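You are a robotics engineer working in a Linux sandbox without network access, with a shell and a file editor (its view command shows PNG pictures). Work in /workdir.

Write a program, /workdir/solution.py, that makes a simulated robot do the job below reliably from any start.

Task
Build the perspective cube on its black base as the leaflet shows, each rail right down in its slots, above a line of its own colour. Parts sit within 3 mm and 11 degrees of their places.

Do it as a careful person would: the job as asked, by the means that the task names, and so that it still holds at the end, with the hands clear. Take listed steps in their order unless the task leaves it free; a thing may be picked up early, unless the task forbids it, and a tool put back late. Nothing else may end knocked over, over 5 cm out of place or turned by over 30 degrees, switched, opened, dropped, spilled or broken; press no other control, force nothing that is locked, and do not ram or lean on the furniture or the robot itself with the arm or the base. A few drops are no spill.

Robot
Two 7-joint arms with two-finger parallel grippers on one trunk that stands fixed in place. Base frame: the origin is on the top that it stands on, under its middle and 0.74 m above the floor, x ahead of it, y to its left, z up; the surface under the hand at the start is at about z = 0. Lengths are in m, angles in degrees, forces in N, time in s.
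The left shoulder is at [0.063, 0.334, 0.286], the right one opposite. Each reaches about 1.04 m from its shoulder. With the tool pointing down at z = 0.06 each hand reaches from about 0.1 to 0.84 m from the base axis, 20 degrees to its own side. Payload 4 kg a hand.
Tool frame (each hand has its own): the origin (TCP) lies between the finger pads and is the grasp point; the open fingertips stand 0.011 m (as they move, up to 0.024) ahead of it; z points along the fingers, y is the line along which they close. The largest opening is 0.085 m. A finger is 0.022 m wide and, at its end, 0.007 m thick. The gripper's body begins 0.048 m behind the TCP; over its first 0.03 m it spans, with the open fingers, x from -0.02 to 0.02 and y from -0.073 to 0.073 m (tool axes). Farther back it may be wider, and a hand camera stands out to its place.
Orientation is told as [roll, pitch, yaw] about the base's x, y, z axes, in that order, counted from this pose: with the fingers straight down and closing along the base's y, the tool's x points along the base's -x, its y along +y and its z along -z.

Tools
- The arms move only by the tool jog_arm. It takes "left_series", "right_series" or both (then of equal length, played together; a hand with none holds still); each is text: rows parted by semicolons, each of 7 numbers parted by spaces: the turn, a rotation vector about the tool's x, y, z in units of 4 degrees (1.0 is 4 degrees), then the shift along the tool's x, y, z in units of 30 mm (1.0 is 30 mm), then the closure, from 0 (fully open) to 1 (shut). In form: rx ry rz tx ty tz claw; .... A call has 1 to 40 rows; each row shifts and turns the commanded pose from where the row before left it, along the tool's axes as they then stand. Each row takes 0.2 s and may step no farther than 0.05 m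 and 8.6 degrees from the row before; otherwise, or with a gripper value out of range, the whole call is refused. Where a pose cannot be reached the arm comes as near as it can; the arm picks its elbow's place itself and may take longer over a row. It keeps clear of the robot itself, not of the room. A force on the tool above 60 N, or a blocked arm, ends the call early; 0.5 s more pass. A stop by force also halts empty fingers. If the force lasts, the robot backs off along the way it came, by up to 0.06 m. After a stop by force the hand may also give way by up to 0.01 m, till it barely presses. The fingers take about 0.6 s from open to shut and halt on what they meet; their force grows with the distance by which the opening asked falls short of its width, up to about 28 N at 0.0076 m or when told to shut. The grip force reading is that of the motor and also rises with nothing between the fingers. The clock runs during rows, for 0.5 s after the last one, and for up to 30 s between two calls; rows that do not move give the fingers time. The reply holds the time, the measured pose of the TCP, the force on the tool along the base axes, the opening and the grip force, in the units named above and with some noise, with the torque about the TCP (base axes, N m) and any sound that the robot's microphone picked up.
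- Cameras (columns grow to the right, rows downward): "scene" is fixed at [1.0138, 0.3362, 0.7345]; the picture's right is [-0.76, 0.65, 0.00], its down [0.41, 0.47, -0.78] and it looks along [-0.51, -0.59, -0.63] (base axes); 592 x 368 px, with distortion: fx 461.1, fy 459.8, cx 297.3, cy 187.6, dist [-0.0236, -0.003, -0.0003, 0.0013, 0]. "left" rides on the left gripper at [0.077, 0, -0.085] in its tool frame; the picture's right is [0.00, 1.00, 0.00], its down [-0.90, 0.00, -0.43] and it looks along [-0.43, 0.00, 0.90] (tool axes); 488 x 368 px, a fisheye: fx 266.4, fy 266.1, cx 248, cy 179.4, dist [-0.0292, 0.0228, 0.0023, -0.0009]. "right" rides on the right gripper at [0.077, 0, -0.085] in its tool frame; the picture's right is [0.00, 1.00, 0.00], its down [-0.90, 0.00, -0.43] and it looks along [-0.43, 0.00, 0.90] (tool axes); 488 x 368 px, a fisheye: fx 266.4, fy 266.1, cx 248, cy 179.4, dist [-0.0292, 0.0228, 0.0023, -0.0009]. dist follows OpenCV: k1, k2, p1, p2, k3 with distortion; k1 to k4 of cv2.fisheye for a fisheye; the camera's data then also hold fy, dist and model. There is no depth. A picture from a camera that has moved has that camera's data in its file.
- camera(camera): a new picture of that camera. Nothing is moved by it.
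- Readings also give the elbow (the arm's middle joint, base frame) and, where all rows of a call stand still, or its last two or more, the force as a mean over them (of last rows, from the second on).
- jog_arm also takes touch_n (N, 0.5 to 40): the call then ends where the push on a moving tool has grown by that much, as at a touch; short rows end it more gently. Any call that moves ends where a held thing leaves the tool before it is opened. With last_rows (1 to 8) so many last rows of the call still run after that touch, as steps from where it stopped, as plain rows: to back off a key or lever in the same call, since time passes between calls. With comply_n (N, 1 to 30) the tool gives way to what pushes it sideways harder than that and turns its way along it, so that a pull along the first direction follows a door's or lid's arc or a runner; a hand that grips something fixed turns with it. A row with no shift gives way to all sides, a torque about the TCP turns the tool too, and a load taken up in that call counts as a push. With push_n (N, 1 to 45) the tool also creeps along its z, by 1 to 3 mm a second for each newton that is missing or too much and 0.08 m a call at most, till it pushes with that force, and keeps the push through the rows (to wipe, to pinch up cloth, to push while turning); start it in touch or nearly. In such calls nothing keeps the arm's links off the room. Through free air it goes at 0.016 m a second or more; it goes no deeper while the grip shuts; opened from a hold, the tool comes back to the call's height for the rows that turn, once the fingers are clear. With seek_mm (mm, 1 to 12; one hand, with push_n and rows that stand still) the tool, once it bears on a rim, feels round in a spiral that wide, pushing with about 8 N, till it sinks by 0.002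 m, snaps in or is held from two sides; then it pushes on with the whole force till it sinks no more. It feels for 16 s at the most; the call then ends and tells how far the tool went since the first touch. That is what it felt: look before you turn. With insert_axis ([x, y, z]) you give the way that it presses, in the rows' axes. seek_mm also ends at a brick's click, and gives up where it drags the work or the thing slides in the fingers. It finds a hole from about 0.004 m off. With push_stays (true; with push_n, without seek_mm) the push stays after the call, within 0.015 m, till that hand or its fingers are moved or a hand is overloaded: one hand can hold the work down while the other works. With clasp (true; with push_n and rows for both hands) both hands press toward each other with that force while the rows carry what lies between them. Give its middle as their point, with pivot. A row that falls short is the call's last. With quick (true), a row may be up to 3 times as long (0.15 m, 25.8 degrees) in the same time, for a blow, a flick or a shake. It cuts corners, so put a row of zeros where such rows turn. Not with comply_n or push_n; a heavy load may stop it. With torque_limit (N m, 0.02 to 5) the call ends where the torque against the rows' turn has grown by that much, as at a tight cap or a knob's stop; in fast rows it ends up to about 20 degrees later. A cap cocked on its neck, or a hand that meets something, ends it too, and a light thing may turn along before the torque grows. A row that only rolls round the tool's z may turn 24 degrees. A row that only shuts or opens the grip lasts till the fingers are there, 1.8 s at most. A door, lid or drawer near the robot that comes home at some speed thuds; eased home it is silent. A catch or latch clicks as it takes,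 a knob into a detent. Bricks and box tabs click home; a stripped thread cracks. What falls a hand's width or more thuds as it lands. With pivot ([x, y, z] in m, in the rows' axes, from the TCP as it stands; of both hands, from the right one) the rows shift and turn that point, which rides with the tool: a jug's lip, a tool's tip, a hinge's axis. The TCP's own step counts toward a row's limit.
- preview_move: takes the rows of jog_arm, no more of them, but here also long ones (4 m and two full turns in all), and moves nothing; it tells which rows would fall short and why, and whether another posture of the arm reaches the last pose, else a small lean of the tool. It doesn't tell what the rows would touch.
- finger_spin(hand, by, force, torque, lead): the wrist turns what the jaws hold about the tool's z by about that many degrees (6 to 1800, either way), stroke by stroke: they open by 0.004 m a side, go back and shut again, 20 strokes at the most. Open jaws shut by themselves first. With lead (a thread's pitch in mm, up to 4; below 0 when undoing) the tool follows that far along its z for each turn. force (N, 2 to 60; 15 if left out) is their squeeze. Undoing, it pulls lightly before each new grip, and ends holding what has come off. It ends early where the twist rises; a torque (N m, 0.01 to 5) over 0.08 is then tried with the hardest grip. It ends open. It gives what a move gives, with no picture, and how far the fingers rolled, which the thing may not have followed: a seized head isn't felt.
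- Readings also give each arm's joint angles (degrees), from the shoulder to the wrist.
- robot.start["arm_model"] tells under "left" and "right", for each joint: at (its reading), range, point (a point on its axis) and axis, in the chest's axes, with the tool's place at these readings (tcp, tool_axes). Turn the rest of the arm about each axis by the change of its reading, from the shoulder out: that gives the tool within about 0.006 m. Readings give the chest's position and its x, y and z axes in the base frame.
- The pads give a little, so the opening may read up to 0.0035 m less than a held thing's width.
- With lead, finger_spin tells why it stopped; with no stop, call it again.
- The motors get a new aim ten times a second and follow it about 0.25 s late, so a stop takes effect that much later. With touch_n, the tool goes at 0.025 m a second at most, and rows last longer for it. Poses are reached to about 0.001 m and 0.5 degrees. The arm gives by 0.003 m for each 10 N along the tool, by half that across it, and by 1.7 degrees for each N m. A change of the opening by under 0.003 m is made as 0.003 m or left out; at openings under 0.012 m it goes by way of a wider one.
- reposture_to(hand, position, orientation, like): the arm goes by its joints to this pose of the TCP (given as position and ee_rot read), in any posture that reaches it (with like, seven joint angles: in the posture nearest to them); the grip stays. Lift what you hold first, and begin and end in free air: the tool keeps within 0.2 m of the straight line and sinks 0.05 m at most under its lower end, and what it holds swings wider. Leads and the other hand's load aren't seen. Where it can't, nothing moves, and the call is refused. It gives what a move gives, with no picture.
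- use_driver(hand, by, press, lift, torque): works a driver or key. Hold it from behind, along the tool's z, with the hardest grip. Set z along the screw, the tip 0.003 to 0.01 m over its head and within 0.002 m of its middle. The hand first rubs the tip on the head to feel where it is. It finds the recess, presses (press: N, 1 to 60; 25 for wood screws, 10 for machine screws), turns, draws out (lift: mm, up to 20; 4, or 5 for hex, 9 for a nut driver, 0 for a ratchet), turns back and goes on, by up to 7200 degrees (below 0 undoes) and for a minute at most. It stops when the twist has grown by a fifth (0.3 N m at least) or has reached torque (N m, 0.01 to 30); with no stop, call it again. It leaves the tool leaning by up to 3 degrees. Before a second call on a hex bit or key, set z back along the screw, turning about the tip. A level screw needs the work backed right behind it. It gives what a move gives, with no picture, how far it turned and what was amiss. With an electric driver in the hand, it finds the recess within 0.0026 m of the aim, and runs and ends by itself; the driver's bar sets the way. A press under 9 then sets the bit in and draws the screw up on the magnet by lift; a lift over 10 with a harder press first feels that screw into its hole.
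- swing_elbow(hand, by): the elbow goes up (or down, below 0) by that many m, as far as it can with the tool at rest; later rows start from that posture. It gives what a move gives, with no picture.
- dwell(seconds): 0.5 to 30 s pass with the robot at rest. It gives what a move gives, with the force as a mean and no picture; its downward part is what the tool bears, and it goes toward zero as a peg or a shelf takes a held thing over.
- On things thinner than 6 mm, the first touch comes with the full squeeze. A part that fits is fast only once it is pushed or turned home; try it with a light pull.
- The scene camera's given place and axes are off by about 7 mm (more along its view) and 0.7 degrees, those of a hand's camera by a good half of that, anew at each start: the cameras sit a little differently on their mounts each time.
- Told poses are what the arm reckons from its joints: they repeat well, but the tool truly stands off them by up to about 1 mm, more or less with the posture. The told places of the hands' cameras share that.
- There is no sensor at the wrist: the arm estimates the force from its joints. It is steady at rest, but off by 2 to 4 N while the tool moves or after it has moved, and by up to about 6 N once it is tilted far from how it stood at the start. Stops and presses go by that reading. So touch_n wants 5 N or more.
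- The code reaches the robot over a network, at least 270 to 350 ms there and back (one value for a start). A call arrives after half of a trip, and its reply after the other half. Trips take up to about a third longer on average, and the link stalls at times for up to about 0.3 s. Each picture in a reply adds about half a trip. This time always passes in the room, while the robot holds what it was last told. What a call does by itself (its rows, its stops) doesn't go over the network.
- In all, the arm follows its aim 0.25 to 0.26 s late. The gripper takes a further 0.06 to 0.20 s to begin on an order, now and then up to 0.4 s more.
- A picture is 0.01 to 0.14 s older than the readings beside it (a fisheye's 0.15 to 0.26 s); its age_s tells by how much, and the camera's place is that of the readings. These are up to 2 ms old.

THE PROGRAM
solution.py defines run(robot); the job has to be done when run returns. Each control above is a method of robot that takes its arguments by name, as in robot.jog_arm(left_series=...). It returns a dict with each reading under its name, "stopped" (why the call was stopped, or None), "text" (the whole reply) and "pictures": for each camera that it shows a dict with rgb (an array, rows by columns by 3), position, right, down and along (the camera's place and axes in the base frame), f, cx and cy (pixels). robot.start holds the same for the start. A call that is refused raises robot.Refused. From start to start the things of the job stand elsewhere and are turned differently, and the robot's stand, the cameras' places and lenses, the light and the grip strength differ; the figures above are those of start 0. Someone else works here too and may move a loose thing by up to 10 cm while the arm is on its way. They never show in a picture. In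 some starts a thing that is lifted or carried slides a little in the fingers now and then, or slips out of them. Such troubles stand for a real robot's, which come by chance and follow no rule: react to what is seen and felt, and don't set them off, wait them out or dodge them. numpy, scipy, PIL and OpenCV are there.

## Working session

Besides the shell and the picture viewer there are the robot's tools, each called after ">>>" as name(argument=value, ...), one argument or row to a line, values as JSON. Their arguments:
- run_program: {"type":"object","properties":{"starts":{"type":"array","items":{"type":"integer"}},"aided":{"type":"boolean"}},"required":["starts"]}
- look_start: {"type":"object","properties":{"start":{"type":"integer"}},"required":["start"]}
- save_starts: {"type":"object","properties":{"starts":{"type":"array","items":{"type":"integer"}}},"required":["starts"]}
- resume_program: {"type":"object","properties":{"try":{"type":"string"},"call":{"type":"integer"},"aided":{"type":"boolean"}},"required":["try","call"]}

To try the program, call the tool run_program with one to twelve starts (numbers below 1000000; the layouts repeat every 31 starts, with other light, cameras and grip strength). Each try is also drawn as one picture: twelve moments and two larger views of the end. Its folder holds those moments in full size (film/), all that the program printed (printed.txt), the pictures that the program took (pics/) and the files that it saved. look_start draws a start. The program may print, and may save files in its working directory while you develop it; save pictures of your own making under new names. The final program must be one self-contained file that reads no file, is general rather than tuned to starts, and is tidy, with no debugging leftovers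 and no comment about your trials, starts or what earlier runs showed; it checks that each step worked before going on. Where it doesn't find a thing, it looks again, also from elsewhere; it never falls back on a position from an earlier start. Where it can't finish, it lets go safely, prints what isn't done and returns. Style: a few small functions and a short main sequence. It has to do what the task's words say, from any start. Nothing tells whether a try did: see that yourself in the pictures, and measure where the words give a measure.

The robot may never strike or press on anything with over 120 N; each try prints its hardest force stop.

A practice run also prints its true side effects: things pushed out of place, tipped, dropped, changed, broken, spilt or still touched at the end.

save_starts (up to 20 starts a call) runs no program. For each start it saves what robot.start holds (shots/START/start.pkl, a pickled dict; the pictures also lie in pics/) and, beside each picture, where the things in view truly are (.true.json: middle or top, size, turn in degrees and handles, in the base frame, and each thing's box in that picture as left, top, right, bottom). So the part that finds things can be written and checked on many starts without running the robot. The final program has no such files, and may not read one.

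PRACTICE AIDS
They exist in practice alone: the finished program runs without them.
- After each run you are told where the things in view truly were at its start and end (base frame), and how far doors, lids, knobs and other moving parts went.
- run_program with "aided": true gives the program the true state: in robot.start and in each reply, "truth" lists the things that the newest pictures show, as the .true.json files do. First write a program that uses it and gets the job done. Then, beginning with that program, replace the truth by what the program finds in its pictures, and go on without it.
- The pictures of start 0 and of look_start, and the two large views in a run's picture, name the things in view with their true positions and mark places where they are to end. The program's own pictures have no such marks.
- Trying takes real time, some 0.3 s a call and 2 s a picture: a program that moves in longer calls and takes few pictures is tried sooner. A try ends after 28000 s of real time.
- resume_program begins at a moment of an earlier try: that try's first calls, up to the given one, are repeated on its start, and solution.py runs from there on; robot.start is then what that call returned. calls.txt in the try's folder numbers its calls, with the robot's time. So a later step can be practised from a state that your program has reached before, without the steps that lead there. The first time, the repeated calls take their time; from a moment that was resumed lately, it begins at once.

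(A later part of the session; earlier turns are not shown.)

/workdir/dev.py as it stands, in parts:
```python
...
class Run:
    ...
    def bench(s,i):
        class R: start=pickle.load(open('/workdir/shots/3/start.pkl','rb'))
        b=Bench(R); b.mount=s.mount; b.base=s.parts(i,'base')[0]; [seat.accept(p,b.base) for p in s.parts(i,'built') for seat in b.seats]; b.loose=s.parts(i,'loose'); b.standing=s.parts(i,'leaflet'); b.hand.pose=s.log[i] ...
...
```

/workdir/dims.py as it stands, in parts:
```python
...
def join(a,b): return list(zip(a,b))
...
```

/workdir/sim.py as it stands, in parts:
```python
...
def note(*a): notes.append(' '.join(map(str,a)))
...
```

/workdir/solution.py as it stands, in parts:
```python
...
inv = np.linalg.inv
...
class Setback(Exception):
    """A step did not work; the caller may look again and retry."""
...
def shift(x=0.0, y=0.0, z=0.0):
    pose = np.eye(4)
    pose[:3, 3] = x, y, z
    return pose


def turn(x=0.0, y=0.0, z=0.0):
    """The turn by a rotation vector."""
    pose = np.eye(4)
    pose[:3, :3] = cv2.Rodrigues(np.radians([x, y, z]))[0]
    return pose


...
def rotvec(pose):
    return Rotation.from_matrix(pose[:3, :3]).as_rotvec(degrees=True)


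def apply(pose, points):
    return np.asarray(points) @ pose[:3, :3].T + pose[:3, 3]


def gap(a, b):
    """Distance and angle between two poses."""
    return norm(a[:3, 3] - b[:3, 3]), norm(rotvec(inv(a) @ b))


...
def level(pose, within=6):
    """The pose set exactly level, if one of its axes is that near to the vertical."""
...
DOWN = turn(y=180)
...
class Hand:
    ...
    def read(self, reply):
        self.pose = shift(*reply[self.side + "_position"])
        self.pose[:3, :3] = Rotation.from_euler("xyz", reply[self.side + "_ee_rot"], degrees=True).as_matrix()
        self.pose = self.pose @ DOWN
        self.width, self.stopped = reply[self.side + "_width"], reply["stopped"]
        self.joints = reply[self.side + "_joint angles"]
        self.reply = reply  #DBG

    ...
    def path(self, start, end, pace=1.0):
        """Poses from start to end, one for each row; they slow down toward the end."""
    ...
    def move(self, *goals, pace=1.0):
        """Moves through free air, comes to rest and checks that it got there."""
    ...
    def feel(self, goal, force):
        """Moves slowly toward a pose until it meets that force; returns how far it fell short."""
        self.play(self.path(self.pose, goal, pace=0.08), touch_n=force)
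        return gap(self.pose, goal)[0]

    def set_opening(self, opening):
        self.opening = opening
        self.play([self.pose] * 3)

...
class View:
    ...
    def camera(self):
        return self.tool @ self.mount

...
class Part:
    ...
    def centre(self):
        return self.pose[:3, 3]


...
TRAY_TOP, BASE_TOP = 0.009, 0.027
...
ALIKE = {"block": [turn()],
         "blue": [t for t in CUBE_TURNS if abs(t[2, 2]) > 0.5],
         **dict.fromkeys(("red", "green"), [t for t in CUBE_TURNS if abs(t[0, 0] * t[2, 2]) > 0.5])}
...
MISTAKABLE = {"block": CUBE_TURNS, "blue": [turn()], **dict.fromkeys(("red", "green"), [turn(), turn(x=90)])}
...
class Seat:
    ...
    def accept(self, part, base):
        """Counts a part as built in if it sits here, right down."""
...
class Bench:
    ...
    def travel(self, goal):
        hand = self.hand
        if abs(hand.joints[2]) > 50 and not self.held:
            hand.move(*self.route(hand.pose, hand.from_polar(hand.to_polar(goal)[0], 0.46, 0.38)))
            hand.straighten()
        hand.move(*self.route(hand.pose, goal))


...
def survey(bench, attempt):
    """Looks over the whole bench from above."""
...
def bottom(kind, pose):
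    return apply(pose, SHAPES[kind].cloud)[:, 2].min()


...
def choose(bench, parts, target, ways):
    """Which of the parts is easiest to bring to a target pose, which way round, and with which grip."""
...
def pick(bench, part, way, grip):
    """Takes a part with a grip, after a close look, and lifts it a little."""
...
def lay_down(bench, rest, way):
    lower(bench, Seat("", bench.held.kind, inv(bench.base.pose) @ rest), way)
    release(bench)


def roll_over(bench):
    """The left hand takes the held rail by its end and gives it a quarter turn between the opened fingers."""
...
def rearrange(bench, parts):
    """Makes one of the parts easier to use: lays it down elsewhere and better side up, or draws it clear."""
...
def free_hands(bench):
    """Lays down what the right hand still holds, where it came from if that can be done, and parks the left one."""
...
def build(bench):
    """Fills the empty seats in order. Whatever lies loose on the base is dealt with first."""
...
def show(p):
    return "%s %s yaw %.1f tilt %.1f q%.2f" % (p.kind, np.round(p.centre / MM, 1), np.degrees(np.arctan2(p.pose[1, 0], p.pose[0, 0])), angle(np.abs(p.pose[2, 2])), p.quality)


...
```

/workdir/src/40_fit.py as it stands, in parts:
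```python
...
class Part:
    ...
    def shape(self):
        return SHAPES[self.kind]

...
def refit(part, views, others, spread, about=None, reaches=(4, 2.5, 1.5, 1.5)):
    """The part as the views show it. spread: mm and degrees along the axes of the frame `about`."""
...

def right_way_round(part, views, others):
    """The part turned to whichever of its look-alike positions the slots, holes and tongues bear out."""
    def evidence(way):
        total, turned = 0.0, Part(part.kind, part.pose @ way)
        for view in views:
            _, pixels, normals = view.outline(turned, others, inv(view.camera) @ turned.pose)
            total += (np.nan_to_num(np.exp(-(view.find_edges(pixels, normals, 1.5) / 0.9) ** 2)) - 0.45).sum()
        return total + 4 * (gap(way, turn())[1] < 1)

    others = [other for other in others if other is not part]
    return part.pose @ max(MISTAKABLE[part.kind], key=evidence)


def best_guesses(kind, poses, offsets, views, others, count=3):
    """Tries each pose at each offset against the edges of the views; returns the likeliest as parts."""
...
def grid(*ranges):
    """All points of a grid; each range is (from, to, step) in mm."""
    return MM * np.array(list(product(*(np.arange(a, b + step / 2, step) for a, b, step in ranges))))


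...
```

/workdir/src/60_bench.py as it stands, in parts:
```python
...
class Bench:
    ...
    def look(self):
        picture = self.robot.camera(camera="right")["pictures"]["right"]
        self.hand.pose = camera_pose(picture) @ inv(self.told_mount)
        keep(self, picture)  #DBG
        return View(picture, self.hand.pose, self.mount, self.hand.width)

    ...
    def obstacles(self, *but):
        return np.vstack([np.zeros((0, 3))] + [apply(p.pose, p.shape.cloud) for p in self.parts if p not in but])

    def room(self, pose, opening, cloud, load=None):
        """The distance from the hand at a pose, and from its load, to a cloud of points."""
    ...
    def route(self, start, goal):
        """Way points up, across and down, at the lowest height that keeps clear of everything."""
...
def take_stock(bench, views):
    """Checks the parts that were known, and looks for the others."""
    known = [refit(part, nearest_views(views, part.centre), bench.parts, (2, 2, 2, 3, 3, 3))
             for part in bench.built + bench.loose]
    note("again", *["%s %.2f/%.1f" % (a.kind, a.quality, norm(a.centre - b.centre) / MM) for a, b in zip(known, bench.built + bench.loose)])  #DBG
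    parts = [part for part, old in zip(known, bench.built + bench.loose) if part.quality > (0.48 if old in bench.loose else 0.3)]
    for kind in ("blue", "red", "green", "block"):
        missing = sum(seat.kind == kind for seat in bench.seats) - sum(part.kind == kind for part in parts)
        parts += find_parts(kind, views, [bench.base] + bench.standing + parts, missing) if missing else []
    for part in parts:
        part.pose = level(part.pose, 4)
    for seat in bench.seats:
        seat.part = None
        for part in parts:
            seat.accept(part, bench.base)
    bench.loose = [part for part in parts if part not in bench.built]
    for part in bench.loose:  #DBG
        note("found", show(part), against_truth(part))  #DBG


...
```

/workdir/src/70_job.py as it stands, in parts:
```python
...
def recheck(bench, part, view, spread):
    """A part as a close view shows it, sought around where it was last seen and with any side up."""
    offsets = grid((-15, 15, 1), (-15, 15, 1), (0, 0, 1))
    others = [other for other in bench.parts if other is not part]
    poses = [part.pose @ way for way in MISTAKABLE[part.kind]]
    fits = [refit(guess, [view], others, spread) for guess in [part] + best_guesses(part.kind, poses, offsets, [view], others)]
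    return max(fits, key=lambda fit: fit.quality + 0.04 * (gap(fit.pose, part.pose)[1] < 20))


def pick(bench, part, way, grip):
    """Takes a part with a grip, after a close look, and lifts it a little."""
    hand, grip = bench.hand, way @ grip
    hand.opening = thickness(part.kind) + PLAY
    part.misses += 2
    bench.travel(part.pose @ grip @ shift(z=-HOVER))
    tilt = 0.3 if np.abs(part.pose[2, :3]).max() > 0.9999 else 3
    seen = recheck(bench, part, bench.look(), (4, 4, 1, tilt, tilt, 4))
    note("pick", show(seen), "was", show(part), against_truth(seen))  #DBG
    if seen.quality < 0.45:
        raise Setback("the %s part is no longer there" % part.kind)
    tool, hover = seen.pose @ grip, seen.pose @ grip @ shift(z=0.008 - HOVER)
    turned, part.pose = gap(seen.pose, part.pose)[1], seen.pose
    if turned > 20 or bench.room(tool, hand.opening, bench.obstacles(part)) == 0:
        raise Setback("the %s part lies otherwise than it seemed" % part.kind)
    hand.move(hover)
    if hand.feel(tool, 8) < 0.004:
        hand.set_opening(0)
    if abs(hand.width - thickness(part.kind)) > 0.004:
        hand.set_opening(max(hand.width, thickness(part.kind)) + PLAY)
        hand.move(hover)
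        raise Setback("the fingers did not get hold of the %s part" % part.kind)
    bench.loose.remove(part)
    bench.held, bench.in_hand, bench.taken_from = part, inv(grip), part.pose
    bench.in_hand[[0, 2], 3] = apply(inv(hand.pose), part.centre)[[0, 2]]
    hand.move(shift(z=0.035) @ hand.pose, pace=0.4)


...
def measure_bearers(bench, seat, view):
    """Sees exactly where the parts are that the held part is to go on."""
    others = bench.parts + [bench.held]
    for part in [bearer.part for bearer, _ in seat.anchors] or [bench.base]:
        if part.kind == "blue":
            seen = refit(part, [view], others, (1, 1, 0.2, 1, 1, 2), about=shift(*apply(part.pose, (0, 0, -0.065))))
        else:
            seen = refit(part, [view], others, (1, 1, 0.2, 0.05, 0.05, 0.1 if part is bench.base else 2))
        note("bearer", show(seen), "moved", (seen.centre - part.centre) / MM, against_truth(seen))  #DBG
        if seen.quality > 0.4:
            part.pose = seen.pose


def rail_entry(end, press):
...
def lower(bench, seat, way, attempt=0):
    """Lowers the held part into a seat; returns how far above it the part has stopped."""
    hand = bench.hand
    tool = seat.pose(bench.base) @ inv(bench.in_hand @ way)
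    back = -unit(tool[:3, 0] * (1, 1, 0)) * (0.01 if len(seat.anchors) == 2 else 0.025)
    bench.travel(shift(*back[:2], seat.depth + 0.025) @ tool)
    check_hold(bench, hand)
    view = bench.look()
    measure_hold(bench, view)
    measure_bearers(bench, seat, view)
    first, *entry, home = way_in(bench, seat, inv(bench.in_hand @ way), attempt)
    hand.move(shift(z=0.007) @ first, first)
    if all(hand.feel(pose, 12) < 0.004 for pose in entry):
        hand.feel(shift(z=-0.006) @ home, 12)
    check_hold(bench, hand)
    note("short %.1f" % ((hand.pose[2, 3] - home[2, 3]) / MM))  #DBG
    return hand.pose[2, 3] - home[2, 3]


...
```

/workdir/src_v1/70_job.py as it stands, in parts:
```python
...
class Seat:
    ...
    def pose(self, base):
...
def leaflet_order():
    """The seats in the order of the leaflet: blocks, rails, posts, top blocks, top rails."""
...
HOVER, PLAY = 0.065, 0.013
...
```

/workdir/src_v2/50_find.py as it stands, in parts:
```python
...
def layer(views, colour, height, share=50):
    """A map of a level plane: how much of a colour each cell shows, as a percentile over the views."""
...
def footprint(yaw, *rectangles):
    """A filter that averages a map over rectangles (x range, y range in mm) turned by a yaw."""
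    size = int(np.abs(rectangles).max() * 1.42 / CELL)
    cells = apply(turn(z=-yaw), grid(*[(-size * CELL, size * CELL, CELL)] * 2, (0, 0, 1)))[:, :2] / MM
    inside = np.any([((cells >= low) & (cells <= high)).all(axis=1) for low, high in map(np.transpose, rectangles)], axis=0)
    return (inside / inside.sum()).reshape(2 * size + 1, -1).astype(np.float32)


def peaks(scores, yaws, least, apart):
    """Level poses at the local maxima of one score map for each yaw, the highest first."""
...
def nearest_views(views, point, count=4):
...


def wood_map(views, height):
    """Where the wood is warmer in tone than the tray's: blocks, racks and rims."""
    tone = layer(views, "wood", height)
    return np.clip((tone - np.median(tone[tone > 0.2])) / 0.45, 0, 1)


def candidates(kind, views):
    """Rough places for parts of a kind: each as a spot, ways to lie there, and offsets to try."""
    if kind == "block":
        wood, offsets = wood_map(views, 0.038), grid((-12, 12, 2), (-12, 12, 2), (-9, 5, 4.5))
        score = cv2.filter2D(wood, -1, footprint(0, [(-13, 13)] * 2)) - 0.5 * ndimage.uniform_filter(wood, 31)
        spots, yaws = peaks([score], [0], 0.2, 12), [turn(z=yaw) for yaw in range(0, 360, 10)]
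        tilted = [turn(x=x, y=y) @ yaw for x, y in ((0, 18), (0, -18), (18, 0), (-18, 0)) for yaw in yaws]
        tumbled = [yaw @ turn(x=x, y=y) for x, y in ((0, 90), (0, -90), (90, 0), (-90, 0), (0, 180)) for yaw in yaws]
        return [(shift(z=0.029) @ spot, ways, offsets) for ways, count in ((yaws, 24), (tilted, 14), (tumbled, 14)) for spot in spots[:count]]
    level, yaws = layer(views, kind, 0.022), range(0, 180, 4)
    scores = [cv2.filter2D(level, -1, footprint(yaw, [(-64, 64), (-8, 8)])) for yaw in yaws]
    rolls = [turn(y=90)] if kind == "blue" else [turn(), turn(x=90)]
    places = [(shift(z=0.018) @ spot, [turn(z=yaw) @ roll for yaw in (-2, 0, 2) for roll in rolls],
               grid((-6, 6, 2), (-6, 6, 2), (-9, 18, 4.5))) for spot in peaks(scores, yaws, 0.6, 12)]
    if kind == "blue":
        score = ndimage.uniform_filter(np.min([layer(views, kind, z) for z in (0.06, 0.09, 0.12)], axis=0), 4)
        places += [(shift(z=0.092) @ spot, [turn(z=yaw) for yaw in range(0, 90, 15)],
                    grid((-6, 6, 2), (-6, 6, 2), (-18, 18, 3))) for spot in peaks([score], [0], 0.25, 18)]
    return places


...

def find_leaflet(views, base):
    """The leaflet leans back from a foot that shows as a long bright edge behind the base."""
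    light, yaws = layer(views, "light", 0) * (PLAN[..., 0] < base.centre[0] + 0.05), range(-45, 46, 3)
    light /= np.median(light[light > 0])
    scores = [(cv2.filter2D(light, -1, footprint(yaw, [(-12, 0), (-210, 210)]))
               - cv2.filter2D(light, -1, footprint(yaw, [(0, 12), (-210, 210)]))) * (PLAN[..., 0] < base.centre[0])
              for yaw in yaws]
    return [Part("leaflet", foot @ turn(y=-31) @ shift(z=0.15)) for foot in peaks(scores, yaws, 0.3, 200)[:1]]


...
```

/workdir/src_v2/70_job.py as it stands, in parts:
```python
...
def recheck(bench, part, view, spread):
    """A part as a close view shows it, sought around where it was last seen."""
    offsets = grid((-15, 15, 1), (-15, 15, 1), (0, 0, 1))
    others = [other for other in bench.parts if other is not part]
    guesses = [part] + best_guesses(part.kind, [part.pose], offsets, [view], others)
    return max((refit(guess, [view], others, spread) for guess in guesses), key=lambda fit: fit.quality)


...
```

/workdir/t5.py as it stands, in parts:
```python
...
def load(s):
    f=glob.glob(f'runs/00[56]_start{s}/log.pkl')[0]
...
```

```bash
cd /workdir && python3 - <<'EOF'
def sub(f,a,b,n=1):
    s=open(f).read(); assert s.count(a)>=1,(f,a); open(f,'w').write(s.replace(a,b))
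sub('src/70_job.py','''sought around where it was last seen and with any side up."""''','''sought around where it was last seen."""''')
sub('src/70_job.py','''    poses = [part.pose @ way for way in MISTAKABLE[part.kind]]
    fits = [refit(guess, [view], others, spread) for guess in [part] + best_guesses(part.kind, poses, offsets, [view], others)]
    return max(fits, key=lambda fit: fit.quality + 0.04 * (gap(fit.pose, part.pose)[1] < 20))
''','''    guesses = [part] + best_guesses(part.kind, [part.pose], offsets, [view], others)
    return max((refit(guess, [view], others, spread) for guess in guesses), key=lambda fit: fit.quality)
''')
sub('src/70_job.py','''    seen = recheck(bench, part, bench.look(), (4, 4, 1, tilt, tilt, 4))
''','''    view = bench.look()
    seen = recheck(bench, part, view, (4, 4, 1, tilt, tilt, 4))
''')
sub('src/70_job.py','''    tool, hover = seen.pose @ grip, seen.pose @ grip @ shift(z=0.008 - HOVER)
    turned, part.pose = gap(seen.pose, part.pose)[1], seen.pose
    if turned > 20 or bench.room(tool, hand.opening, bench.obstacles(part)) == 0:''','''    part.pose = seen.pose
    tool, hover = part.pose @ grip, part.pose @ grip @ shift(z=0.008 - HOVER)
    if turn_right_way(part, [view], bench.parts) or bench.room(tool, hand.opening, bench.obstacles(part)) == 0:''')
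sub('src/40_fit.py','''def right_way_round(part, views, others):
    """The part turned to whichever of its look-alike positions the slots, holes and tongues bear out."""
    def evidence(way):
        total, turned = 0.0, Part(part.kind, part.pose @ way)
''','''def turn_right_way(part, views, others):
    """Turns a part to the look-alike position that its slots, holes or tongues bear out; says if that was another."""
    def evidence(way):
        total, turned = 0.0, Part(part.kind, part.pose @ way)
''')
sub('src/40_fit.py','''    return part.pose @ max(MISTAKABLE[part.kind], key=evidence)
''','''    way = max(MISTAKABLE[part.kind], key=evidence)
    part.pose = part.pose @ way
    return gap(way, turn())[1] > 1
''')
s=open('src/50_find.py').read()
a=s.index('def candidates('); b=s.index('def find_leaflet(')
s=s[:a]+'''def block_places(views):
    """Rough places for blocks, the likeliest first: each as a spot, ways to lie there, and offsets to try."""
    upright = [turn(z=yaw) for yaw in range(0, 360, 10)]
    tumbled = [way @ turn(x=x, y=y) for x, y in ((0, 90), (0, -90), (90, 0), (-90, 0), (0, 180)) for way in upright]
    tilted = [turn(x=x, y=y) @ way for x, y in ((0, 20), (0, -20), (20, 0), (-20, 0)) for way in upright]
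    askew = [way @ turn(y=y) for y in (90, 180) for way in tilted]
    for height, ways, count in ((0.029, upright, 24), (0.029, tilted, 14), (0.029, tumbled, 14), (0.047, upright + tumbled, 14),
                                (0.038, tilted + askew, 14), (0.056, tilted + askew, 14), (0.076, upright + tumbled, 14)):
        tone = layer(views, "wood", height + 0.009)
        wood = np.clip((tone - np.median(tone[tone > 0.2])) / 0.45, 0, 1)
        score = cv2.filter2D(wood, -1, footprint(0, [(-13, 13)] * 2)) - 0.5 * ndimage.uniform_filter(wood, 31)
        for spot in peaks([score], [0], 0.2, 12)[:count]:
            yield shift(z=height) @ spot, ways, grid((-12, 12, 2), (-12, 12, 2), (-9, 5, 4.5))


def bar_places(kind, views, known):
    """The same for rails or posts: lying, standing, or leaning in any way."""
    lying, yaws = layer(views, kind, 0.022), range(0, 180, 4)
    scores = [cv2.filter2D(lying, -1, footprint(yaw, [(-64, 64), (-8, 8)])) for yaw in yaws]
    along = turn(y=90 * (kind == "blue"))
    for spot in peaks(scores, yaws, 0.6, 12):
        ways = [turn(z=yaw) @ turn(x=roll) @ along for yaw in (-2, 0, 2) for roll in (0, 90)]
        yield shift(z=0.018) @ spot, ways, grid((-6, 6, 2), (-6, 6, 2), (-9, 18, 4.5))
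    if kind == "blue":
        score = ndimage.uniform_filter(np.min([layer(views, kind, z) for z in (0.06, 0.09, 0.12)], axis=0), 4)
        for spot in peaks([score], [0], 0.25, 18):
            yield shift(z=0.092) @ spot, [turn(z=yaw) for yaw in range(0, 90, 15)], grid((-6, 6, 2), (-6, 6, 2), (-18, 18, 3))


def overlap(a, b):
    """Whether two parts would fill much of the same space."""
    return a.kind != "base" and (np.abs(apply(inv(a.pose) @ b.pose, b.shape.cloud)) < a.shape.half).all(axis=1).mean() > 0.2


def find_parts(kind, views, known, wanted):
    """Up to so many parts of a kind that the views show, other than those known."""
    found, likely = list(known), []
    for spot, ways, offsets in block_places(views) if kind == "block" else bar_places(kind, views, found):
        near = nearest_views(views, spot[:3, 3])
        if not near or any(overlap(part, Part(kind, spot @ ways[0])) for part in found):
            continue
        guesses = best_guesses(kind, [spot @ way for way in ways], offsets, near[:3], found)
        fits = [refit(guess, near, found, (4, 4, 4, 8, 8, 8), reaches=(3, 2, 2, 1.5, 1.5)) for guess in guesses]
        part = max(fits, key=lambda fit: fit.quality)
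        if part.quality > 0.48 and not any(overlap(other, part) for other in found):
            (found if part.quality > 0.58 else likely).append(part)
        if len(found) == len(known) + wanted:
            break
    for part in sorted(likely, key=lambda fit: -fit.quality):
        if not any(overlap(other, part) for other in found):
            found.append(part)
    return found[len(known):][:wanted]


'''+s[b:]
a=s.index('def wood_map('); b=s.index('def block_places(')
s=s[:a]+s[b:]
open('src/50_find.py','w').write(s)
sub('src/60_bench.py','''    for part in parts:
        part.pose = level(part.pose, 4)
''','''    for part in parts:
        if part not in known[:len(bench.built)]:
            turn_right_way(part, nearest_views(views, part.centre), [bench.base] + parts)
        part.pose = level(part.pose, 4)
''')
EOF
cat > drop_hook.py <<'EOF'


# practice only: lets parts fall in mid-travel to rehearse the recovery
RNG = np.random.default_rng(1)
PLAN_DROPS = {}
real_lower = lower


def lower(bench, seat, way, attempt=0):
    if seat.name in PLAN_DROPS and attempt == 0:
        share = PLAN_DROPS.pop(seat.name)
        hand = bench.hand
        tool = shift(z=seat.depth + 0.025) @ seat.pose(bench.base) @ inv(bench.in_hand @ way)
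        goals = bench.route(hand.pose, tool)
        poses = [p for a, b in zip((hand.pose,) + goals, goals) for p in hand.path(a, b)]
        k = int(share * (len(poses) - 5))
        poses = poses[:k + 4]
        steps = [inv(a) @ b for a, b in zip([hand.pose] + poses, poses)]
        rows = [" ".join("%.5f" % v for v in (*rotvec(s) / 4, *s[:3, 3] / 0.03, 1 if i < k else 1 - (hand.width + 0.012) / 0.0853)) for i, s in enumerate(steps)]
        for first in range(0, len(rows), 40):
            hand.read(bench.robot.jog_arm(right_series=";".join(rows[first:first + 40])))
        hand.set_opening(0.06)
        hand.set_opening(0)
        note("DROPPED", seat.name, "row", k, "at", poses[min(k + 1, len(poses) - 1)][:3, 3])
        raise Setback("practice drop")
    return real_lower(bench, seat, way, attempt)


hook_run = run


def run(robot):
    global RNG
    RNG = np.random.default_rng(int(robot.start["pictures"]["right"]["rgb"][::9, ::9].sum()))
    for seat in leaflet_order():
        if RNG.random() < DROP_RATE:
            PLAN_DROPS[seat.name] = RNG.random() ** 2 * 0.7
    hook_run(robot)
EOF
cat > build.sh <<'EOF'
#!/bin/bash
# build.sh [final | drop RATE]
cd /workdir
if [ "$1" = final ]; then cat src/[0-8]*.py | grep -v '#DBG' > solution.py; else cat src/*.py > solution.py; fi
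if [ "$1" = drop ]; then cat drop_hook.py >> solution.py; echo "DROP_RATE = $2" >> solution.py; fi
python3 -m py_compile solution.py && wc -l solution.py
EOF
./build.sh; OMP_NUM_THREADS=1 python3 t7.py 1 3 2>&1 | cut -c1-250; OMP_NUM_THREADS=1 python3 sim.py 4 7;  grep -n "" runs/011_start15/calls.txt | awk -F: 'NR>=268 && NR<=290' | cut -c1-110; grep -c "^jog\|^look" runs/011_start15/notes.txt; grep "^jog\|^look\|HEARD" runs/011_start15/notes.txt | grep -n HEARD
```

```text
1172 solution.py
1 blue 4 2.6s z92.5 q0.69 z92.5 q0.82 z91.9 q0.81 z92.0 q0.82 || 1 red 4 1.3s q0.79 q0.76 q0.80 q0.75 || 1 green 4 1.3s q0.76 q0.82 q0.73 q0.76
1 block 8 7.3s q0.77 q0.78 q0.79 q0.79 q0.78 q0.79 q0.76 q0.80
3 blue 4 2.6s z92.6 q0.63 z92.6 q0.68 z92.7 q0.71 z92.0 q0.67 || 3 red 4 1.3s q0.67 e[-1.3  0.1 -1.3] y-0 t4/0 q0.75 q0.77 q0.60 e[-1.2 -0.1 -1.7] y-0 t2/0 || 3 green 4 1.4s q0.75 q0.77 q0.73 q0.69
3 block 8 19.9s q0.71 q0.63 q0.67 q0.69 q0.66 q0.65 q0.73 q0.70
4 x0.34 3.4/-10 0.9/-0 0.8/-0 2.9/-10 2.3/-0 1.7/-0 1.6/-0 8.9/-20 0.5/-0 0.8/-0 0.6/-0 0.6/-0 1.0/-0 1.1/-0 1.1/-0 1.1/-0 1.2/-0 0.9/-0 0.9/-0 1.3/-0 19s
7 x0.29 5.6/-20 1.0/-0 0.9/-0 4.8/-20 3.8/-0 2.4/-0 1.8/-0 13.2/-35 2.0/-0 1.0/-0 0.8/-0 2.4/-0 1.1/-0 1.1/-0 1.1/-0 1.5/-0 1.5/-0 1.2/-0 1.0/-0 9.9/-0 19s
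268:268 616.3 s jog_arm
269:269 616.7 s camera
270:270 622.9 s jog_arm
271:271 624.3 s jog_arm
272:272 624.7 s camera
273:273 626.4 s jog_arm
274:274 630.8 s jog_arm
275:275 632.7 s jog_arm
276:276 634.8 s jog_arm
277:277 639.5 s jog_arm
278:278 639.9 s camera
279:279 642.3 s jog_arm
280:280 644.3 s jog_arm
281:281 646.4 s jog_arm
282:282 648.3 s jog_arm
283:283 650.4 s jog_arm
284:284 650.7 s camera
285:285 657.0 s jog_arm
286:286 657.4 s camera
287:287 659.2 s jog_arm
288:288 663.7 s jog_arm
289:289 665.6 s jog_arm
290:290 667.7 s jog_arm
478
305:HEARD stopped in row 4 (right hand): the held thing left the tool; the commanded pose is now the measured one
```

```bash
cd /workdir && cat > resume.py <<'EOF'
# resume.py RUN CALL [extra.py] : append a shim that restores the bench's state at that call
import sys,glob,pickle
d=glob.glob('runs/'+sys.argv[1])[0]; call=int(sys.argv[2]); log=pickle.load(open(d+'/log.pkl','rb'))
e=[x for x in log if x['call']<=call][-1]; e={k:v for k,v in e.items() if k not in('lens','truth')}
first=[x for x in log if x['loose']][0]
s=int(d.split('start')[1].split('_')[0])%31
st=pickle.load(open(f'shots/{s}/start.pkl','rb'))
blob=pickle.dumps((e,first['loose'],st['arm_model']),2)
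open('solution.py','a').write('''

STATE = pickle.loads(%r)
RealBench = Bench


def Bench(robot):
    e, first, model = STATE
    robot.start = dict(robot.start, arm_model=model, pictures=robot.camera(camera="right")["pictures"])
    b = RealBench(robot)
    b.mount[:] = e["mount"]
    b.base, b.standing = Part(*e["base"][0]), [Part(*p) for p in e["leaflet"]]
    b.loose = [Part(*p) for p in e["loose"]]
    for p in e["built"]:
        for seat in b.seats:
            seat.accept(Part(*p), b.base)
    b.spots = [b.base.centre] + [np.r_[p[:2, 3], TRAY_TOP] for k, p in first if abs(bottom(k, p) - TRAY_TOP) < 0.003 and k != "blue"]
    b.hand.opening = b.hand.width
    return b
''' % blob)
if len(sys.argv)>3: open('solution.py','a').write(open(sys.argv[3]).read())
EOF
cat > x1.py <<'EOF'

ATTEMPTS = 4
EOF
./build.sh; python3 resume.py 011_start15 304 x1.py; python3 -m py_compile solution.py
```

```text
1172 solution.py
```

>>> resume_program(
  try="011_start15",
  call=304,
  aided=true,
)

```text
start 15: the program ran to its end; ended at 1011 s after 147 calls; force stops 0; side effects: none; picture: runs/012_start15/film.png
truly, at the start (base frame, m): corner block middle [0.421, -0.66, 0.029], turned 96.0 degrees; corner block middle [0.355, -0.682, 0.029], turned 5.0 degrees; corner block middle [0.291, -0.699, 0.029], turned -92.0 degrees; corner block middle [0.215, -0.694, 0.029], turned 16.0 degrees; corner block middle [0.435, 0.048, 0.029], turned -2.0 degrees; corner block middle [0.354, 0.067, 0.029], turned -66.0 degrees; corner block middle [0.275, 0.048, 0.029], turned -175.0 degrees; corner block middle [0.277, 0.189, 0.02], turned -155.0 degrees; red rail middle [0.445, -0.552, 0.018], turned -89.0 degrees; red rail middle [0.39, -0.552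, 0.018], turned -92.0 degrees; red rail middle [0.335, -0.552, 0.018], turned -88.0 degrees; red rail middle [0.28, -0.552, 0.018], turned -91.0 degrees; green rail middle [0.445, -0.082, 0.018], turned -89.0 degrees; green rail middle [0.39, -0.082, 0.018], turned -92.0 degrees; green rail middle [0.335, -0.082, 0.018], turned -88.0 degrees; green rail middle [0.28, -0.082, 0.018], turned -91.0 degrees
truly, at the end (base frame, m): corner block middle [0.376, -0.401, 0.047], turned 90.0 degrees; corner block middle [0.206, -0.401, 0.047], turned 0.0 degrees; corner block middle [0.206, -0.4, 0.217], turned 0.0 degrees; corner block middle [0.376, -0.401, 0.217], turned 90.0 degrees; corner block middle [0.376, -0.231, 0.047], turned -180.0 degrees; corner block middle [0.206, -0.231, 0.047], turned -90.0 degrees; corner block middle [0.377, -0.23, 0.217], turned -180.0 degrees; corner block middle [0.207, -0.23, 0.217], turned -90.0 degrees; red rail middle [0.376, -0.317, 0.047], turned -90.0 degrees; red rail middle [0.206, -0.315, 0.047], turned 90.0 degrees; red rail middle [0.377, -0.316, 0.217], turned -90.0 degrees; red rail middle [0.207, -0.316, 0.217], turned 90.0 degrees; green rail middle [0.292, -0.231, 0.047], turned 0.0 degrees; green rail middle [0.291, -0.401, 0.047], turned 0.0 degrees; green rail middle [0.292, -0.4, 0.217], turned 0.0 degrees; green rail middle [0.292, -0.231, 0.217], turned 0.0 degrees
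Setback: the arm did not get there (stopped in row 5 (right hand): the held thing left the tool; the commanded pose is now the measured one)
Not done: nothing
```

```bash
cd /workdir && grep -v "^look\|^again" runs/012_start15/notes.txt | awk '/^jog/{if(!q)next} /^drag/{q=5} /^jog/{q--} {print}' | cut -c1-210 | head -70
```

```text
found red [ 280.  -551.3   18. ] yaw 89.3 tilt 0.0 q0.74 TRUTH err [ 0.   0.7 -0. ] yaw 0.3 tilt 0
found red [ 334.8 -551.5   17.4] yaw 92.1 tilt 4.2 q0.64 TRUTH err [-0.2  0.5 -0.6] yaw 0.1 tilt 0
found green [280.  -83.1  18. ] yaw 89.0 tilt 0.0 q0.73 TRUTH err [-0.  -1.1  0. ] yaw 0.0 tilt 0
found green [334.3 -83.7  17.9] yaw 92.8 tilt 0.0 q0.72 TRUTH err [ 0.3 -0.7 -0.1] yaw -0.2 tilt 0
===== top green rail 1
chose green [334.3 -83.7  17.9] yaw 92.8 tilt 0.0 q0.72 cost 1.6 pitch -0 yaw 180 tips [-0.  0. -6.]
pick green [333.7 -81.8  16.9] yaw 92.7 tilt 0.1 q0.64 was green [334.3 -83.7  17.9] yaw 92.8 tilt 0.0 q0.72 TRUTH err [-0.3  1.2 -1.1] yaw -0.3 tilt 0
hold q0.62 (0.62) slid [ 0.37 -0.22 -0.79] [-0.01  0.34 -0.17] TRUTH err [-1.2  0.3 -0.8] yaw -0.1 tilt 0
bearer block [ 206.5 -399.9  217.1] yaw -0.7 tilt 0.0 q0.33 moved [ 0.17 -0.   -0.01] TRUTH err [0.5 0.1 0.1] yaw -0.7 tilt 0
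bearer block [ 376.2 -400.3  217.2] yaw 90.3 tilt 0.0 q0.71 moved [-0.32  0.32  0.02] TRUTH err [0.2 0.7 0.2] yaw 0.3 tilt 0
short -0.6
placed green [ 291.8 -399.8  216. ] yaw 179.8 tilt 0.2 q0.85 moved [-0.14 -0.63 -0.57] TRUTH err [-0.2  0.2 -1. ] yaw -0.2 tilt 0
===== top green rail 2
chose green [280.  -83.1  18. ] yaw 89.0 tilt 0.0 q0.73 cost 1.2 pitch -0 yaw -180 tips [ 0. -0. -6.]
pick green [279.4 -80.8  16.8] yaw 89.1 tilt 0.1 q0.69 was green [280.  -83.1  18. ] yaw 89.0 tilt 0.0 q0.73 TRUTH err [-0.6  1.2 -1.2] yaw 0.1 tilt 0
hold q0.66 (0.66) slid [ 0.61 -0.14 -0.42] [ 0.04 -0.22 -0.21] TRUTH err [-1.2  0.5 -1.6] yaw -0.2 tilt 0
bearer block [ 376.3 -230.1  217.1] yaw 179.7 tilt 0.0 q0.65 moved [-0.42  0.16 -0.02] TRUTH err [-0.7 -0.1  0.1] yaw -0.3 tilt 0
bearer block [ 206.7 -230.3  217.1] yaw -89.9 tilt 0.0 q0.29 moved [-0.26 -0.    0.01] TRUTH err [-0.3 -0.3  0.1] yaw 0.1 tilt 0
short -1.1
placed green [ 291.5 -230.3  216.1] yaw -180.0 tilt 0.3 q0.82 moved [-0.87 -0.05  0.09] TRUTH err [-1.5  0.7 -0.9] yaw 0.0 tilt 0
===== top red rail 1
chose red [ 334.8 -551.5   17.4] yaw 92.1 tilt 4.2 q0.64 cost 1.5 pitch -0 yaw -90 tips [-0.  0. -6.]
pick red [ 335.7 -552.3   17.3] yaw 91.9 tilt 2.6 q0.77 was red [ 334.8 -551.5   17.4] yaw 92.1 tilt 4.2 q0.64 TRUTH err [ 0.7 -0.3 -0.7] yaw -0.1 tilt 0
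hold q0.63 (0.63) slid [ 0.53  0.01 -0.19] [ 0.03 -0.91 -0.14] TRUTH err [ 0.4  0.6 -0.5] yaw -0.0 tilt 1
bearer block [ 376.2 -400.4  217.2] yaw 90.1 tilt 0.0 q0.43 moved [-0.   -0.04  0.  ] TRUTH err [-0.8  0.6  0.2] yaw 0.1 tilt 0
bearer block [ 377.5 -230.2  217. ] yaw -179.7 tilt 0.0 q0.64 moved [ 1.22 -0.08 -0.03] TRUTH err [ 0.5 -0.2  0. ] yaw 0.3 tilt 0
short -1.3
placed red [ 377.8 -316.   215.5] yaw 89.9 tilt 0.7 q0.71 moved [-0.12 -0.62 -0.29] TRUTH err [ 0.8 -0.  -1.5] yaw -0.1 tilt 0
===== top red rail 2
chose red [ 280.  -551.3   18. ] yaw 89.3 tilt 0.0 q0.74 cost 1.8 pitch -0 yaw 90 tips [-0.  0. -6.]
pick red [ 280.8 -553.    16.8] yaw 89.0 tilt 0.0 q0.77 was red [ 280.  -551.3   18. ] yaw 89.3 tilt 0.0 q0.74 TRUTH err [ 0.8 -1.  -1.2] yaw -0.0 tilt 0
HEARD stopped in row 5 (right hand): the held thing left the tool; the commanded pose is now the measured one
SETBACK the arm did not get there (stopped in row 5 (right hand): the held thing left the tool; the commanded pose is now the measured one)
found red [ 280.6 -551.6   17.6] yaw 89.4 tilt 0.0 q0.79 TRUTH err [-0.4  0.4 -0.4] yaw 0.4 tilt 0
===== top red rail 2
chose red [ 280.6 -551.6   17.6] yaw 89.4 tilt 0.0 q0.79 cost 1.8 pitch -0 yaw 90 tips [-0.  0. -6.]
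pick red [ 281.5 -552.8   16.4] yaw 89.1 tilt 0.1 q0.74 was red [ 280.6 -551.6   17.6] yaw 89.4 tilt 0.0 q0.79 TRUTH err [ 0.5 -0.8 -1.6] yaw 0.1 tilt 0
hold q0.65 (0.65) slid [ 1.04 -0.22 -1.39] [-0.02 -0.25 -0.21] TRUTH err [ 0.4  0.5 -0.1] yaw -0.3 tilt 0
bearer block [ 207.1 -229.6  217.1] yaw -89.2 tilt 0.0 q0.28 moved [-0.02  1.    0.05] TRUTH err [0.1 0.4 0.1] yaw 0.8 tilt 0
bearer block [ 206.6 -399.   217.1] yaw -0.0 tilt 0.0 q0.66 moved [ 0.47  1.28 -0.03] TRUTH err [0.6 1.  0.1] yaw -0.0 tilt 0
short -0.9
placed red [ 207.1 -314.2  216.5] yaw -90.3 tilt 0.2 q0.79 moved [-0.54  0.65  0.19] TRUTH err [ 0.1  1.8 -0.5] yaw -0.3 tilt 0
```

View /workdir/runs/012_start15/film.png

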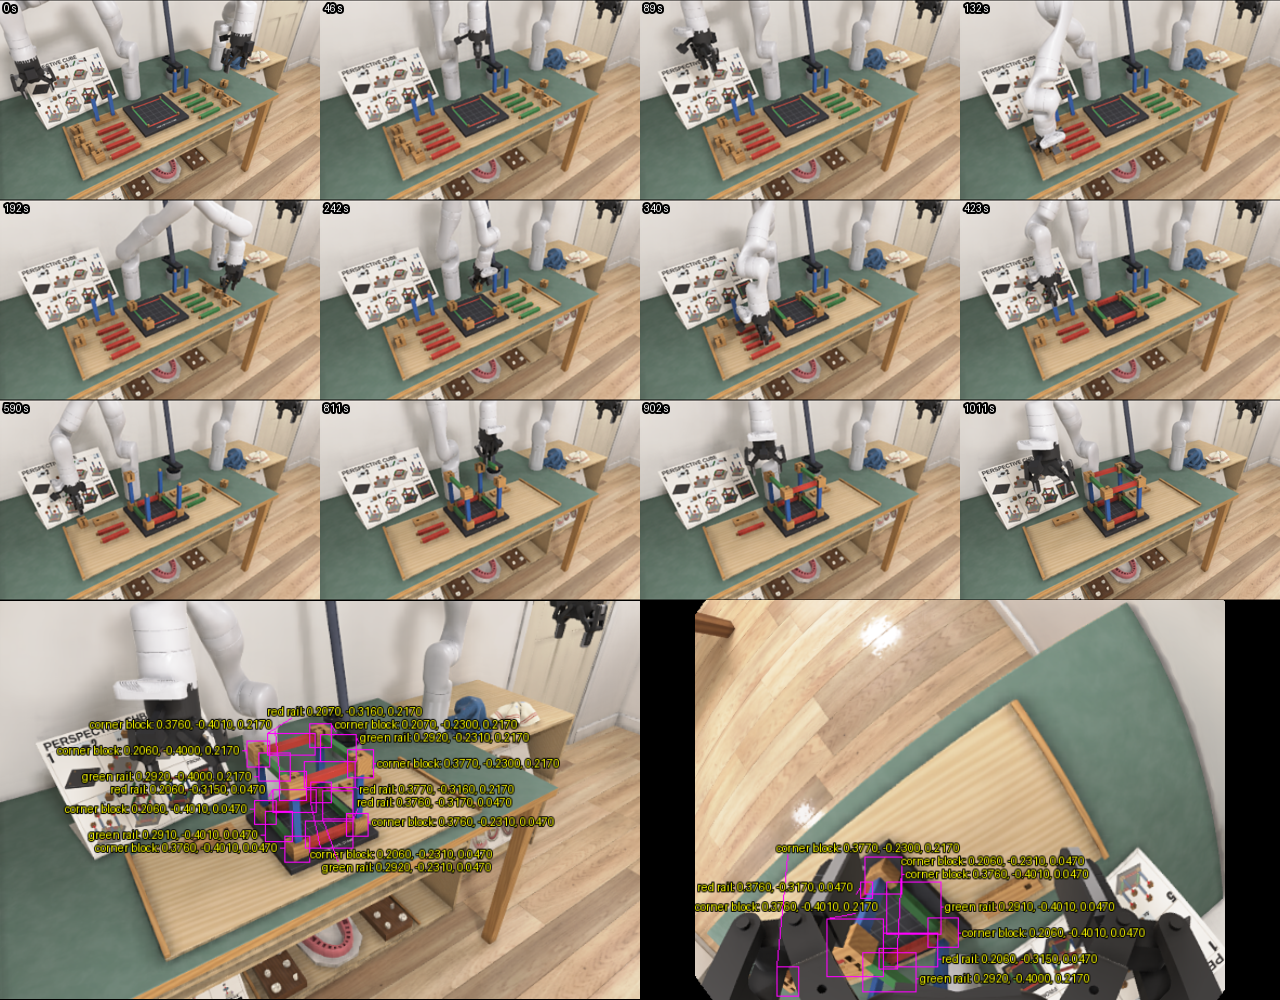

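```bash
cd /workdir && cat > x2.py <<'EOF'


def real_run(robot):
    bench = Bench(robot)
    free_hands(bench)
    survey(bench, 0)
    greens = sorted([p for p in bench.loose if p.kind == "green"], key=lambda p: p.centre[0])
    part, other = greens[2], greens[3]
    _, way, grip = choose(bench, [part], part.pose, ALIKE["green"])
    rest = shift(0.012) @ part.pose
    pick(bench, part, way, grip)
    note("ROLL")
    roll_over(bench)
    note("ROLLED")
    lay_down(bench, rest, turn(x=-90) @ way)
    hand = bench.hand
    # push it against its neighbour
    hand.opening = 0
    tool = shift(part.centre[0] - 0.022, part.centre[1], 0.04) @ turn(z=90) @ DOWN
    hand.move(shift(z=0.05) @ tool, tool)
    hand.feel(shift(other.centre[0] - 0.018 - 0.009 - 0.007 - 0.002 - tool[0, 3]) @ tool, 15)
    hand.move(shift(-0.005, 0, 0.05) @ hand.pose)
    for k in range(3):
        survey(bench, k)
        parts = [p for p in bench.loose if p.kind == "green" and abs(p.pose[2, 2]) < 0.5]
        if not parts:
            break
        note("REARRANGE")
        rearrange(bench, parts)
    # is the base loose?
    hand.opening = 0
    tool = shift(*bench.base.centre[:2], 0.04) @ shift(0.14) @ turn(z=90) @ DOWN
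    bench.travel(shift(z=0.03) @ tool)
    hand.move(tool)
    note("BASE PUSH", hand.feel(shift(-0.025) @ tool, 15))
    hand.move(shift(0.01, 0, 0.1) @ hand.pose)
    note("base", show(bench.base), show(refit(bench.base, [bench.look()], [], (10, 10, .1, .1, .1, 3), reaches=(20, 12, 8, 4, 2))))
EOF
./build.sh; cat x2.py >> solution.py
```

```text
1172 solution.py
```

>>> run_program(
  starts=[4],
  aided=true,
)

```text
start 4: the program ran to its end; ended at 211 s after 91 calls; force stops 0; side effects: none; picture: runs/013_start4/film.png
truly, at the start (base frame, m): corner block middle [0.485, -0.682, 0.029], turned -90.0 degrees; corner block middle [0.405, -0.682, 0.029], turned 5.0 degrees; corner block middle [0.325, -0.682, 0.029], turned 93.0 degrees; corner block middle [0.229, -0.682, 0.029], turned 69.0 degrees; corner block middle [0.525, 0.067, 0.029], turned -44.0 degrees; corner block middle [0.405, 0.048, 0.029], turned -86.0 degrees; corner block middle [0.304, 0.04, 0.029], turned -8.0 degrees; corner block middle [0.231, 0.008, 0.029], turned 112.0 degrees; red rail middle [0.495, -0.552, 0.018], turned -89.0 degrees; red rail middle [0.44, -0.552, 0.018], turned -92.0 degrees; red rail middle [0.385, -0.552, 0.018], turned -88.0 degrees; red rail middle [0.33, -0.552, 0.018], turned -91.0 degrees; green rail middle [0.495, -0.082, 0.018], turned -89.0 degrees; green rail middle [0.44, -0.082, 0.018], turned -92.0 degrees; green rail middle [0.385, -0.082, 0.018], turned -88.0 degrees; green rail middle [0.33, -0.082, 0.018], turned -91.0 degrees
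truly, at the end (base frame, m): corner block middle [0.485, -0.682, 0.029], turned -90.0 degrees; corner block middle [0.405, -0.682, 0.029], turned 5.0 degrees; corner block middle [0.325, -0.682, 0.029], turned 93.0 degrees; corner block middle [0.229, -0.682, 0.029], turned 69.0 degrees; corner block middle [0.525, 0.067, 0.029], turned -44.0 degrees; corner block middle [0.405, 0.048, 0.029], turned -86.0 degrees; corner block middle [0.304, 0.04, 0.029], turned -8.0 degrees; corner block middle [0.231, 0.008, 0.029], turned 112.0 degrees; red rail middle [0.495, -0.552, 0.018], turned -89.0 degrees; red rail middle [0.44, -0.552, 0.018], turned -92.0 degrees; red rail middle [0.385, -0.552, 0.018], turned -88.0 degrees; red rail middle [0.33, -0.552, 0.018], turned -91.0 degrees; green rail middle [0.499, -0.082, 0.018], turned -91.0 degrees; green rail middle [0.481, -0.082, 0.018], turned -91.0 degrees; green rail middle [0.385, -0.082, 0.018], turned -88.0 degrees; green rail middle [0.33, -0.082, 0.018], turned -91.0 degrees
```

```bash
cd /workdir && sed -n '/^chose/,$p' runs/013_start4/notes.txt | grep -v "^look\|^again\|^found b\|^found red\|w 8[45]" | cut -c1-200 | sed -e 's/stopped in row \([0-9]*\).*/STOP \1/' | head -90
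```

```text
chose green [440.4 -81.7  18.3] yaw 88.1 tilt 0.0 q0.74 cost 0.5 pitch -0 yaw 88 tips [ 0. -0. -6.]
jog 36 {} off [0.43 1.21 0.02] [-0.1  -0.1  -0.35] w 27.7 F [0.4, 0.2, 1.5] J [  34   34    1  102   -1   44 -123] None
pick green [440.  -80.6  16.9] yaw 88.0 tilt 0.1 q0.66 was green [440.4 -81.7  18.3] yaw 88.1 tilt 0.0 q0.74 TRUTH err [ 0.   1.4 -1.1] yaw 0.0 tilt 0
jog 4 {} off [-0.67  0.19  0.18] [-0.24 -0.03  0.15] w 27.7 F [-0.5, 0.9, 1.5] J [  34   35    2  102   -2   43 -124] None
jog 18 {'touch_n': 8} off [-0.41  0.12 -0.12] [0.16 0.27 0.15] w 27.7 F [-0.4, -0.2, 1.5] J [  35   41    2  104   -2   34 -124] None
jog 3 {} off [-0.1  0.  -0. ] [ 0.  0. -0.] w 17.9 F [-0.3, -0.2, 1.6] J [  35   41    2  104   -2   34 -124] None
jog 6 {} off [-0.01 -0.4   0.  ] [ 0.1 -0.1  0. ] w 17.9 F [-0.6, 1.1, -0.9] J [  34   37    1  103   -1   40 -125] None
ROLL
jog 16 {} off [ 0.72  0.5  -0.05] [-0.   0.  -0.3] w 17.9 F [-0.1, 1.8, 0.1] J [  28   16    5   77   -1   88 -113] None
hold q0.59 (0.59) slid [ 0.83  0.04 -0.33] [-0.   -1.1   0.05] TRUTH err [-0.9  0.3 -0.5] yaw 0.3 tilt 0
jog 16 {} off [-1.82 -1.55  0.41] [ 0.02 -0.11  0.07] w 40.0 F [2.6, -2.1, 1.9] J [  8  34   2 117 -95  87 151] None
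jog 3 {} off [-0.14 -0.15 -0.53] [ 0.02 -0.11  0.1 ] w 40.0 F [1.4, -2.9, 1.0] J [  8  34   2 117 -95  87 151] None
jog 22 {'touch_n': 8} off [-0.07  0.49  0.38] [ 0.02  0.3  -0.18] w 39.5 F [0.8, -0.5, 3.3] J [  15   36   -1  114 -103   81  151] None
jog 3 {} off [ 0.1 -0.1 -0.2] [ 0.   -0.    0.02] w 17.9 F [1.0, -0.6, 3.4] J [  15   36   -1  114 -103   81  151] None
jog 3 {} off [-0.17 -0.28  0.21] [-0.01  0.08  0.03] w 44.8 F [0.0, 1.8, 0.5] J [  28   16    5   77   -1   88 -113] None
jog 17 {} off [-0.11  0.38  0.09] [-0.41 -0.12 -0.21] w 17.9 F [0.1, -2.6, 1.9] J [-28  82 -94 113  20   5 151] None
jog 3 {} off [ 0.  -0.2  0. ] [0.  0.  0.1] w 17.9 F [0.4, 1.6, 0.2] J [  28   16    5   77   -1   88 -113] None
jog 3 {} off [0.2 0.1 0. ] [0. 0. 0.] w 39.5 F [-1.1, -3.7, 4.0] J [-28  82 -94 113  20   5 151] None
jog 18 {} off [ 0.56 -1.   -0.34] [-0.08 -0.    0.16] w 39.5 F [1.5, -1.2, 2.3] J [-40  78 -91 115 -23  15 103] None
jog 16 {} off [1.09 0.68 1.3 ] [ 0.1 -0.  -0. ] w 39.5 F [1.3, -1.3, -0.9] J [-70  20 -78  81  20  94  99] None
ROLLED
jog 15 {} off [-0.82  0.27 -0.13] [-0.1 -0.  -0.2] w 17.9 F [-0.8, -1.1, 1.5] J [  37   39    2   97   -1   45 -126] None
hold q0.63 (0.63) slid [-0.76 -0.02  0.68] [-0.03 -1.09  0.14] TRUTH err [-0.1  1.  -0.9] yaw 0.1 tilt 90
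bearer base [ 339.9 -317.    27.1] yaw 0.0 tilt 0.0 q0.00 moved [0. 0. 0.] 
jog 6 {} off [ 0.27 -0.13  0.67] [0.06 0.11 0.34] w 17.9 F [0.0, 0.9, 1.2] J [  35   40    2  100    1   41 -126] None
jog 5 {'touch_n': 12} off [-0.   -0.43 -0.34] [ 0.08  0.11 -0.16] w 17.9 F [0.7, 0.2, 1.2] J [  35   41    2  101    1   39 -126] None
jog 6 {'touch_n': 12} off [ 0.05 -1.02 -4.74] [ 0.18 -0.29 -0.16] w 17.9 F [-0.8, -1.9, 11.0] J [  34   42    2  101    1   38 -125] None
short -1.3
jog 3 {} off [-0.21 -0.09  0.09] [ 0. -0. -0.] w 28.0 F [0.2, 0.4, 1.8] J [  34   42    2  101    1   38 -125] None
jog 6 {} off [-0.03  1.01  4.8 ] [ 0. -0. -0.] w 28.0 F [-0.8, 0.4, -2.1] J [  35   36    2   99    0   46 -125] None
jog 3 {} off [-0.01 -0.3   0.  ] [ 0. -0. -0.] w 28.0 F [-1.0, 0.0, -1.6] J [  35   36    2   98    0   47 -125] None
placed green [453.6 -81.2  15.8] yaw 88.3 tilt 89.9 q0.74 moved [ 0.06  0.32 -1.22] TRUTH err [-0.4  0.8 -2.2] yaw 0.3 tilt 90
jog 7 {} off [ 0.4   0.67 -0.2 ] [-0.3  0.2  0.2] w 0.0 F [0.2, 0.8, 1.3] J [  34   40    1  106   -1   35 -123] None
jog 10 {'touch_n': 15} off [-0.7  -0.31 -0.3 ] [ 0.  -0.3  0.2] w 0.0 F [-1.6, 0.5, 1.3] J [  32   42    1  101   -2   37 -120] None
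jog 5 {} off [ 0.6 -0.2 -0. ] [-0. -0.  0.] w 0.0 F [-0.9, 0.0, -1.2] J [  32   36    0  100    0   44 -122] None
jog 29 {} off [-0.01 -1.53 -1.7 ] [ 0.   0.3 -0. ] w 0.0 F [1.1, 1.4, 0.4] J [-41   6  26  98  -3  76   4] None
jog 3 {} off [ 0.01  0.48 -0.3 ] [ 0.   0.3 -0. ] w 0.0 F [-0.1, 0.5, 0.8] J [-41   6  26  98  -3  76   4] None
found green [330.2 -81.5  18. ] yaw 89.0 tilt 0.0 q0.80 TRUTH err [ 0.2  0.5 -0. ] yaw -0.0 tilt 0
found green [385.3 -81.6  18. ] yaw 92.0 tilt 0.0 q0.82 TRUTH err [0.3 0.4 0. ] yaw 0.0 tilt 0
found green [499.2 -81.8  17.3] yaw 89.5 tilt 0.0 q0.53 TRUTH err [ 0.2  0.2 -0.7] yaw 0.5 tilt 0
jog 21 {} off [ 0.83 -1.48  2.  ] [-0.1  0.3  0.4] w 0.0 F [0.4, -0.3, 1.3] J [  3  34   2 110  -2  36 -90] None
jog 3 {} off [ 0.43 -0.48 -0.1 ] [ 0.2 -0.1 -0.1] w 0.0 F [0.4, 0.0, 0.1] J [  3  34   2 110  -2  36 -90] None
jog 5 {} off [0.63 1.02 0.4 ] [ 0.2 -0.1 -0.1] w 0.0 F [0.4, 0.9, 1.7] J [  3  38   2 112  -2  31 -89] None
jog 9 {'touch_n': 15} off [-0.77 -3.18 -1.9 ] [ 0.3  0.3 -0.2] w 0.0 F [5.6, 0.8, 0.1] J [  4  36   2 116  -2  28 -90] None
BASE PUSH 0.0037858482474166636
jog 6 {} off [1.09 1.91 1.3 ] [-0.3  0.   0.1] w 0.0 F [-0.7, 0.1, -1.1] J [  3  25   2 108  -1  46 -91] None
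jog 3 {} off [-0.5 -0.5  0.2] [-0.4  0.   0.1] w 0.0 F [-1.0, -0.1, -0.9] J [  4  25   2 108  -1  47 -91] None
base base [ 339.9 -317.    27.1] yaw 0.0 tilt 0.0 q0.88 base [ 338.7 -317.2   27.1] yaw 0.7 tilt 0.0 q0.50
```

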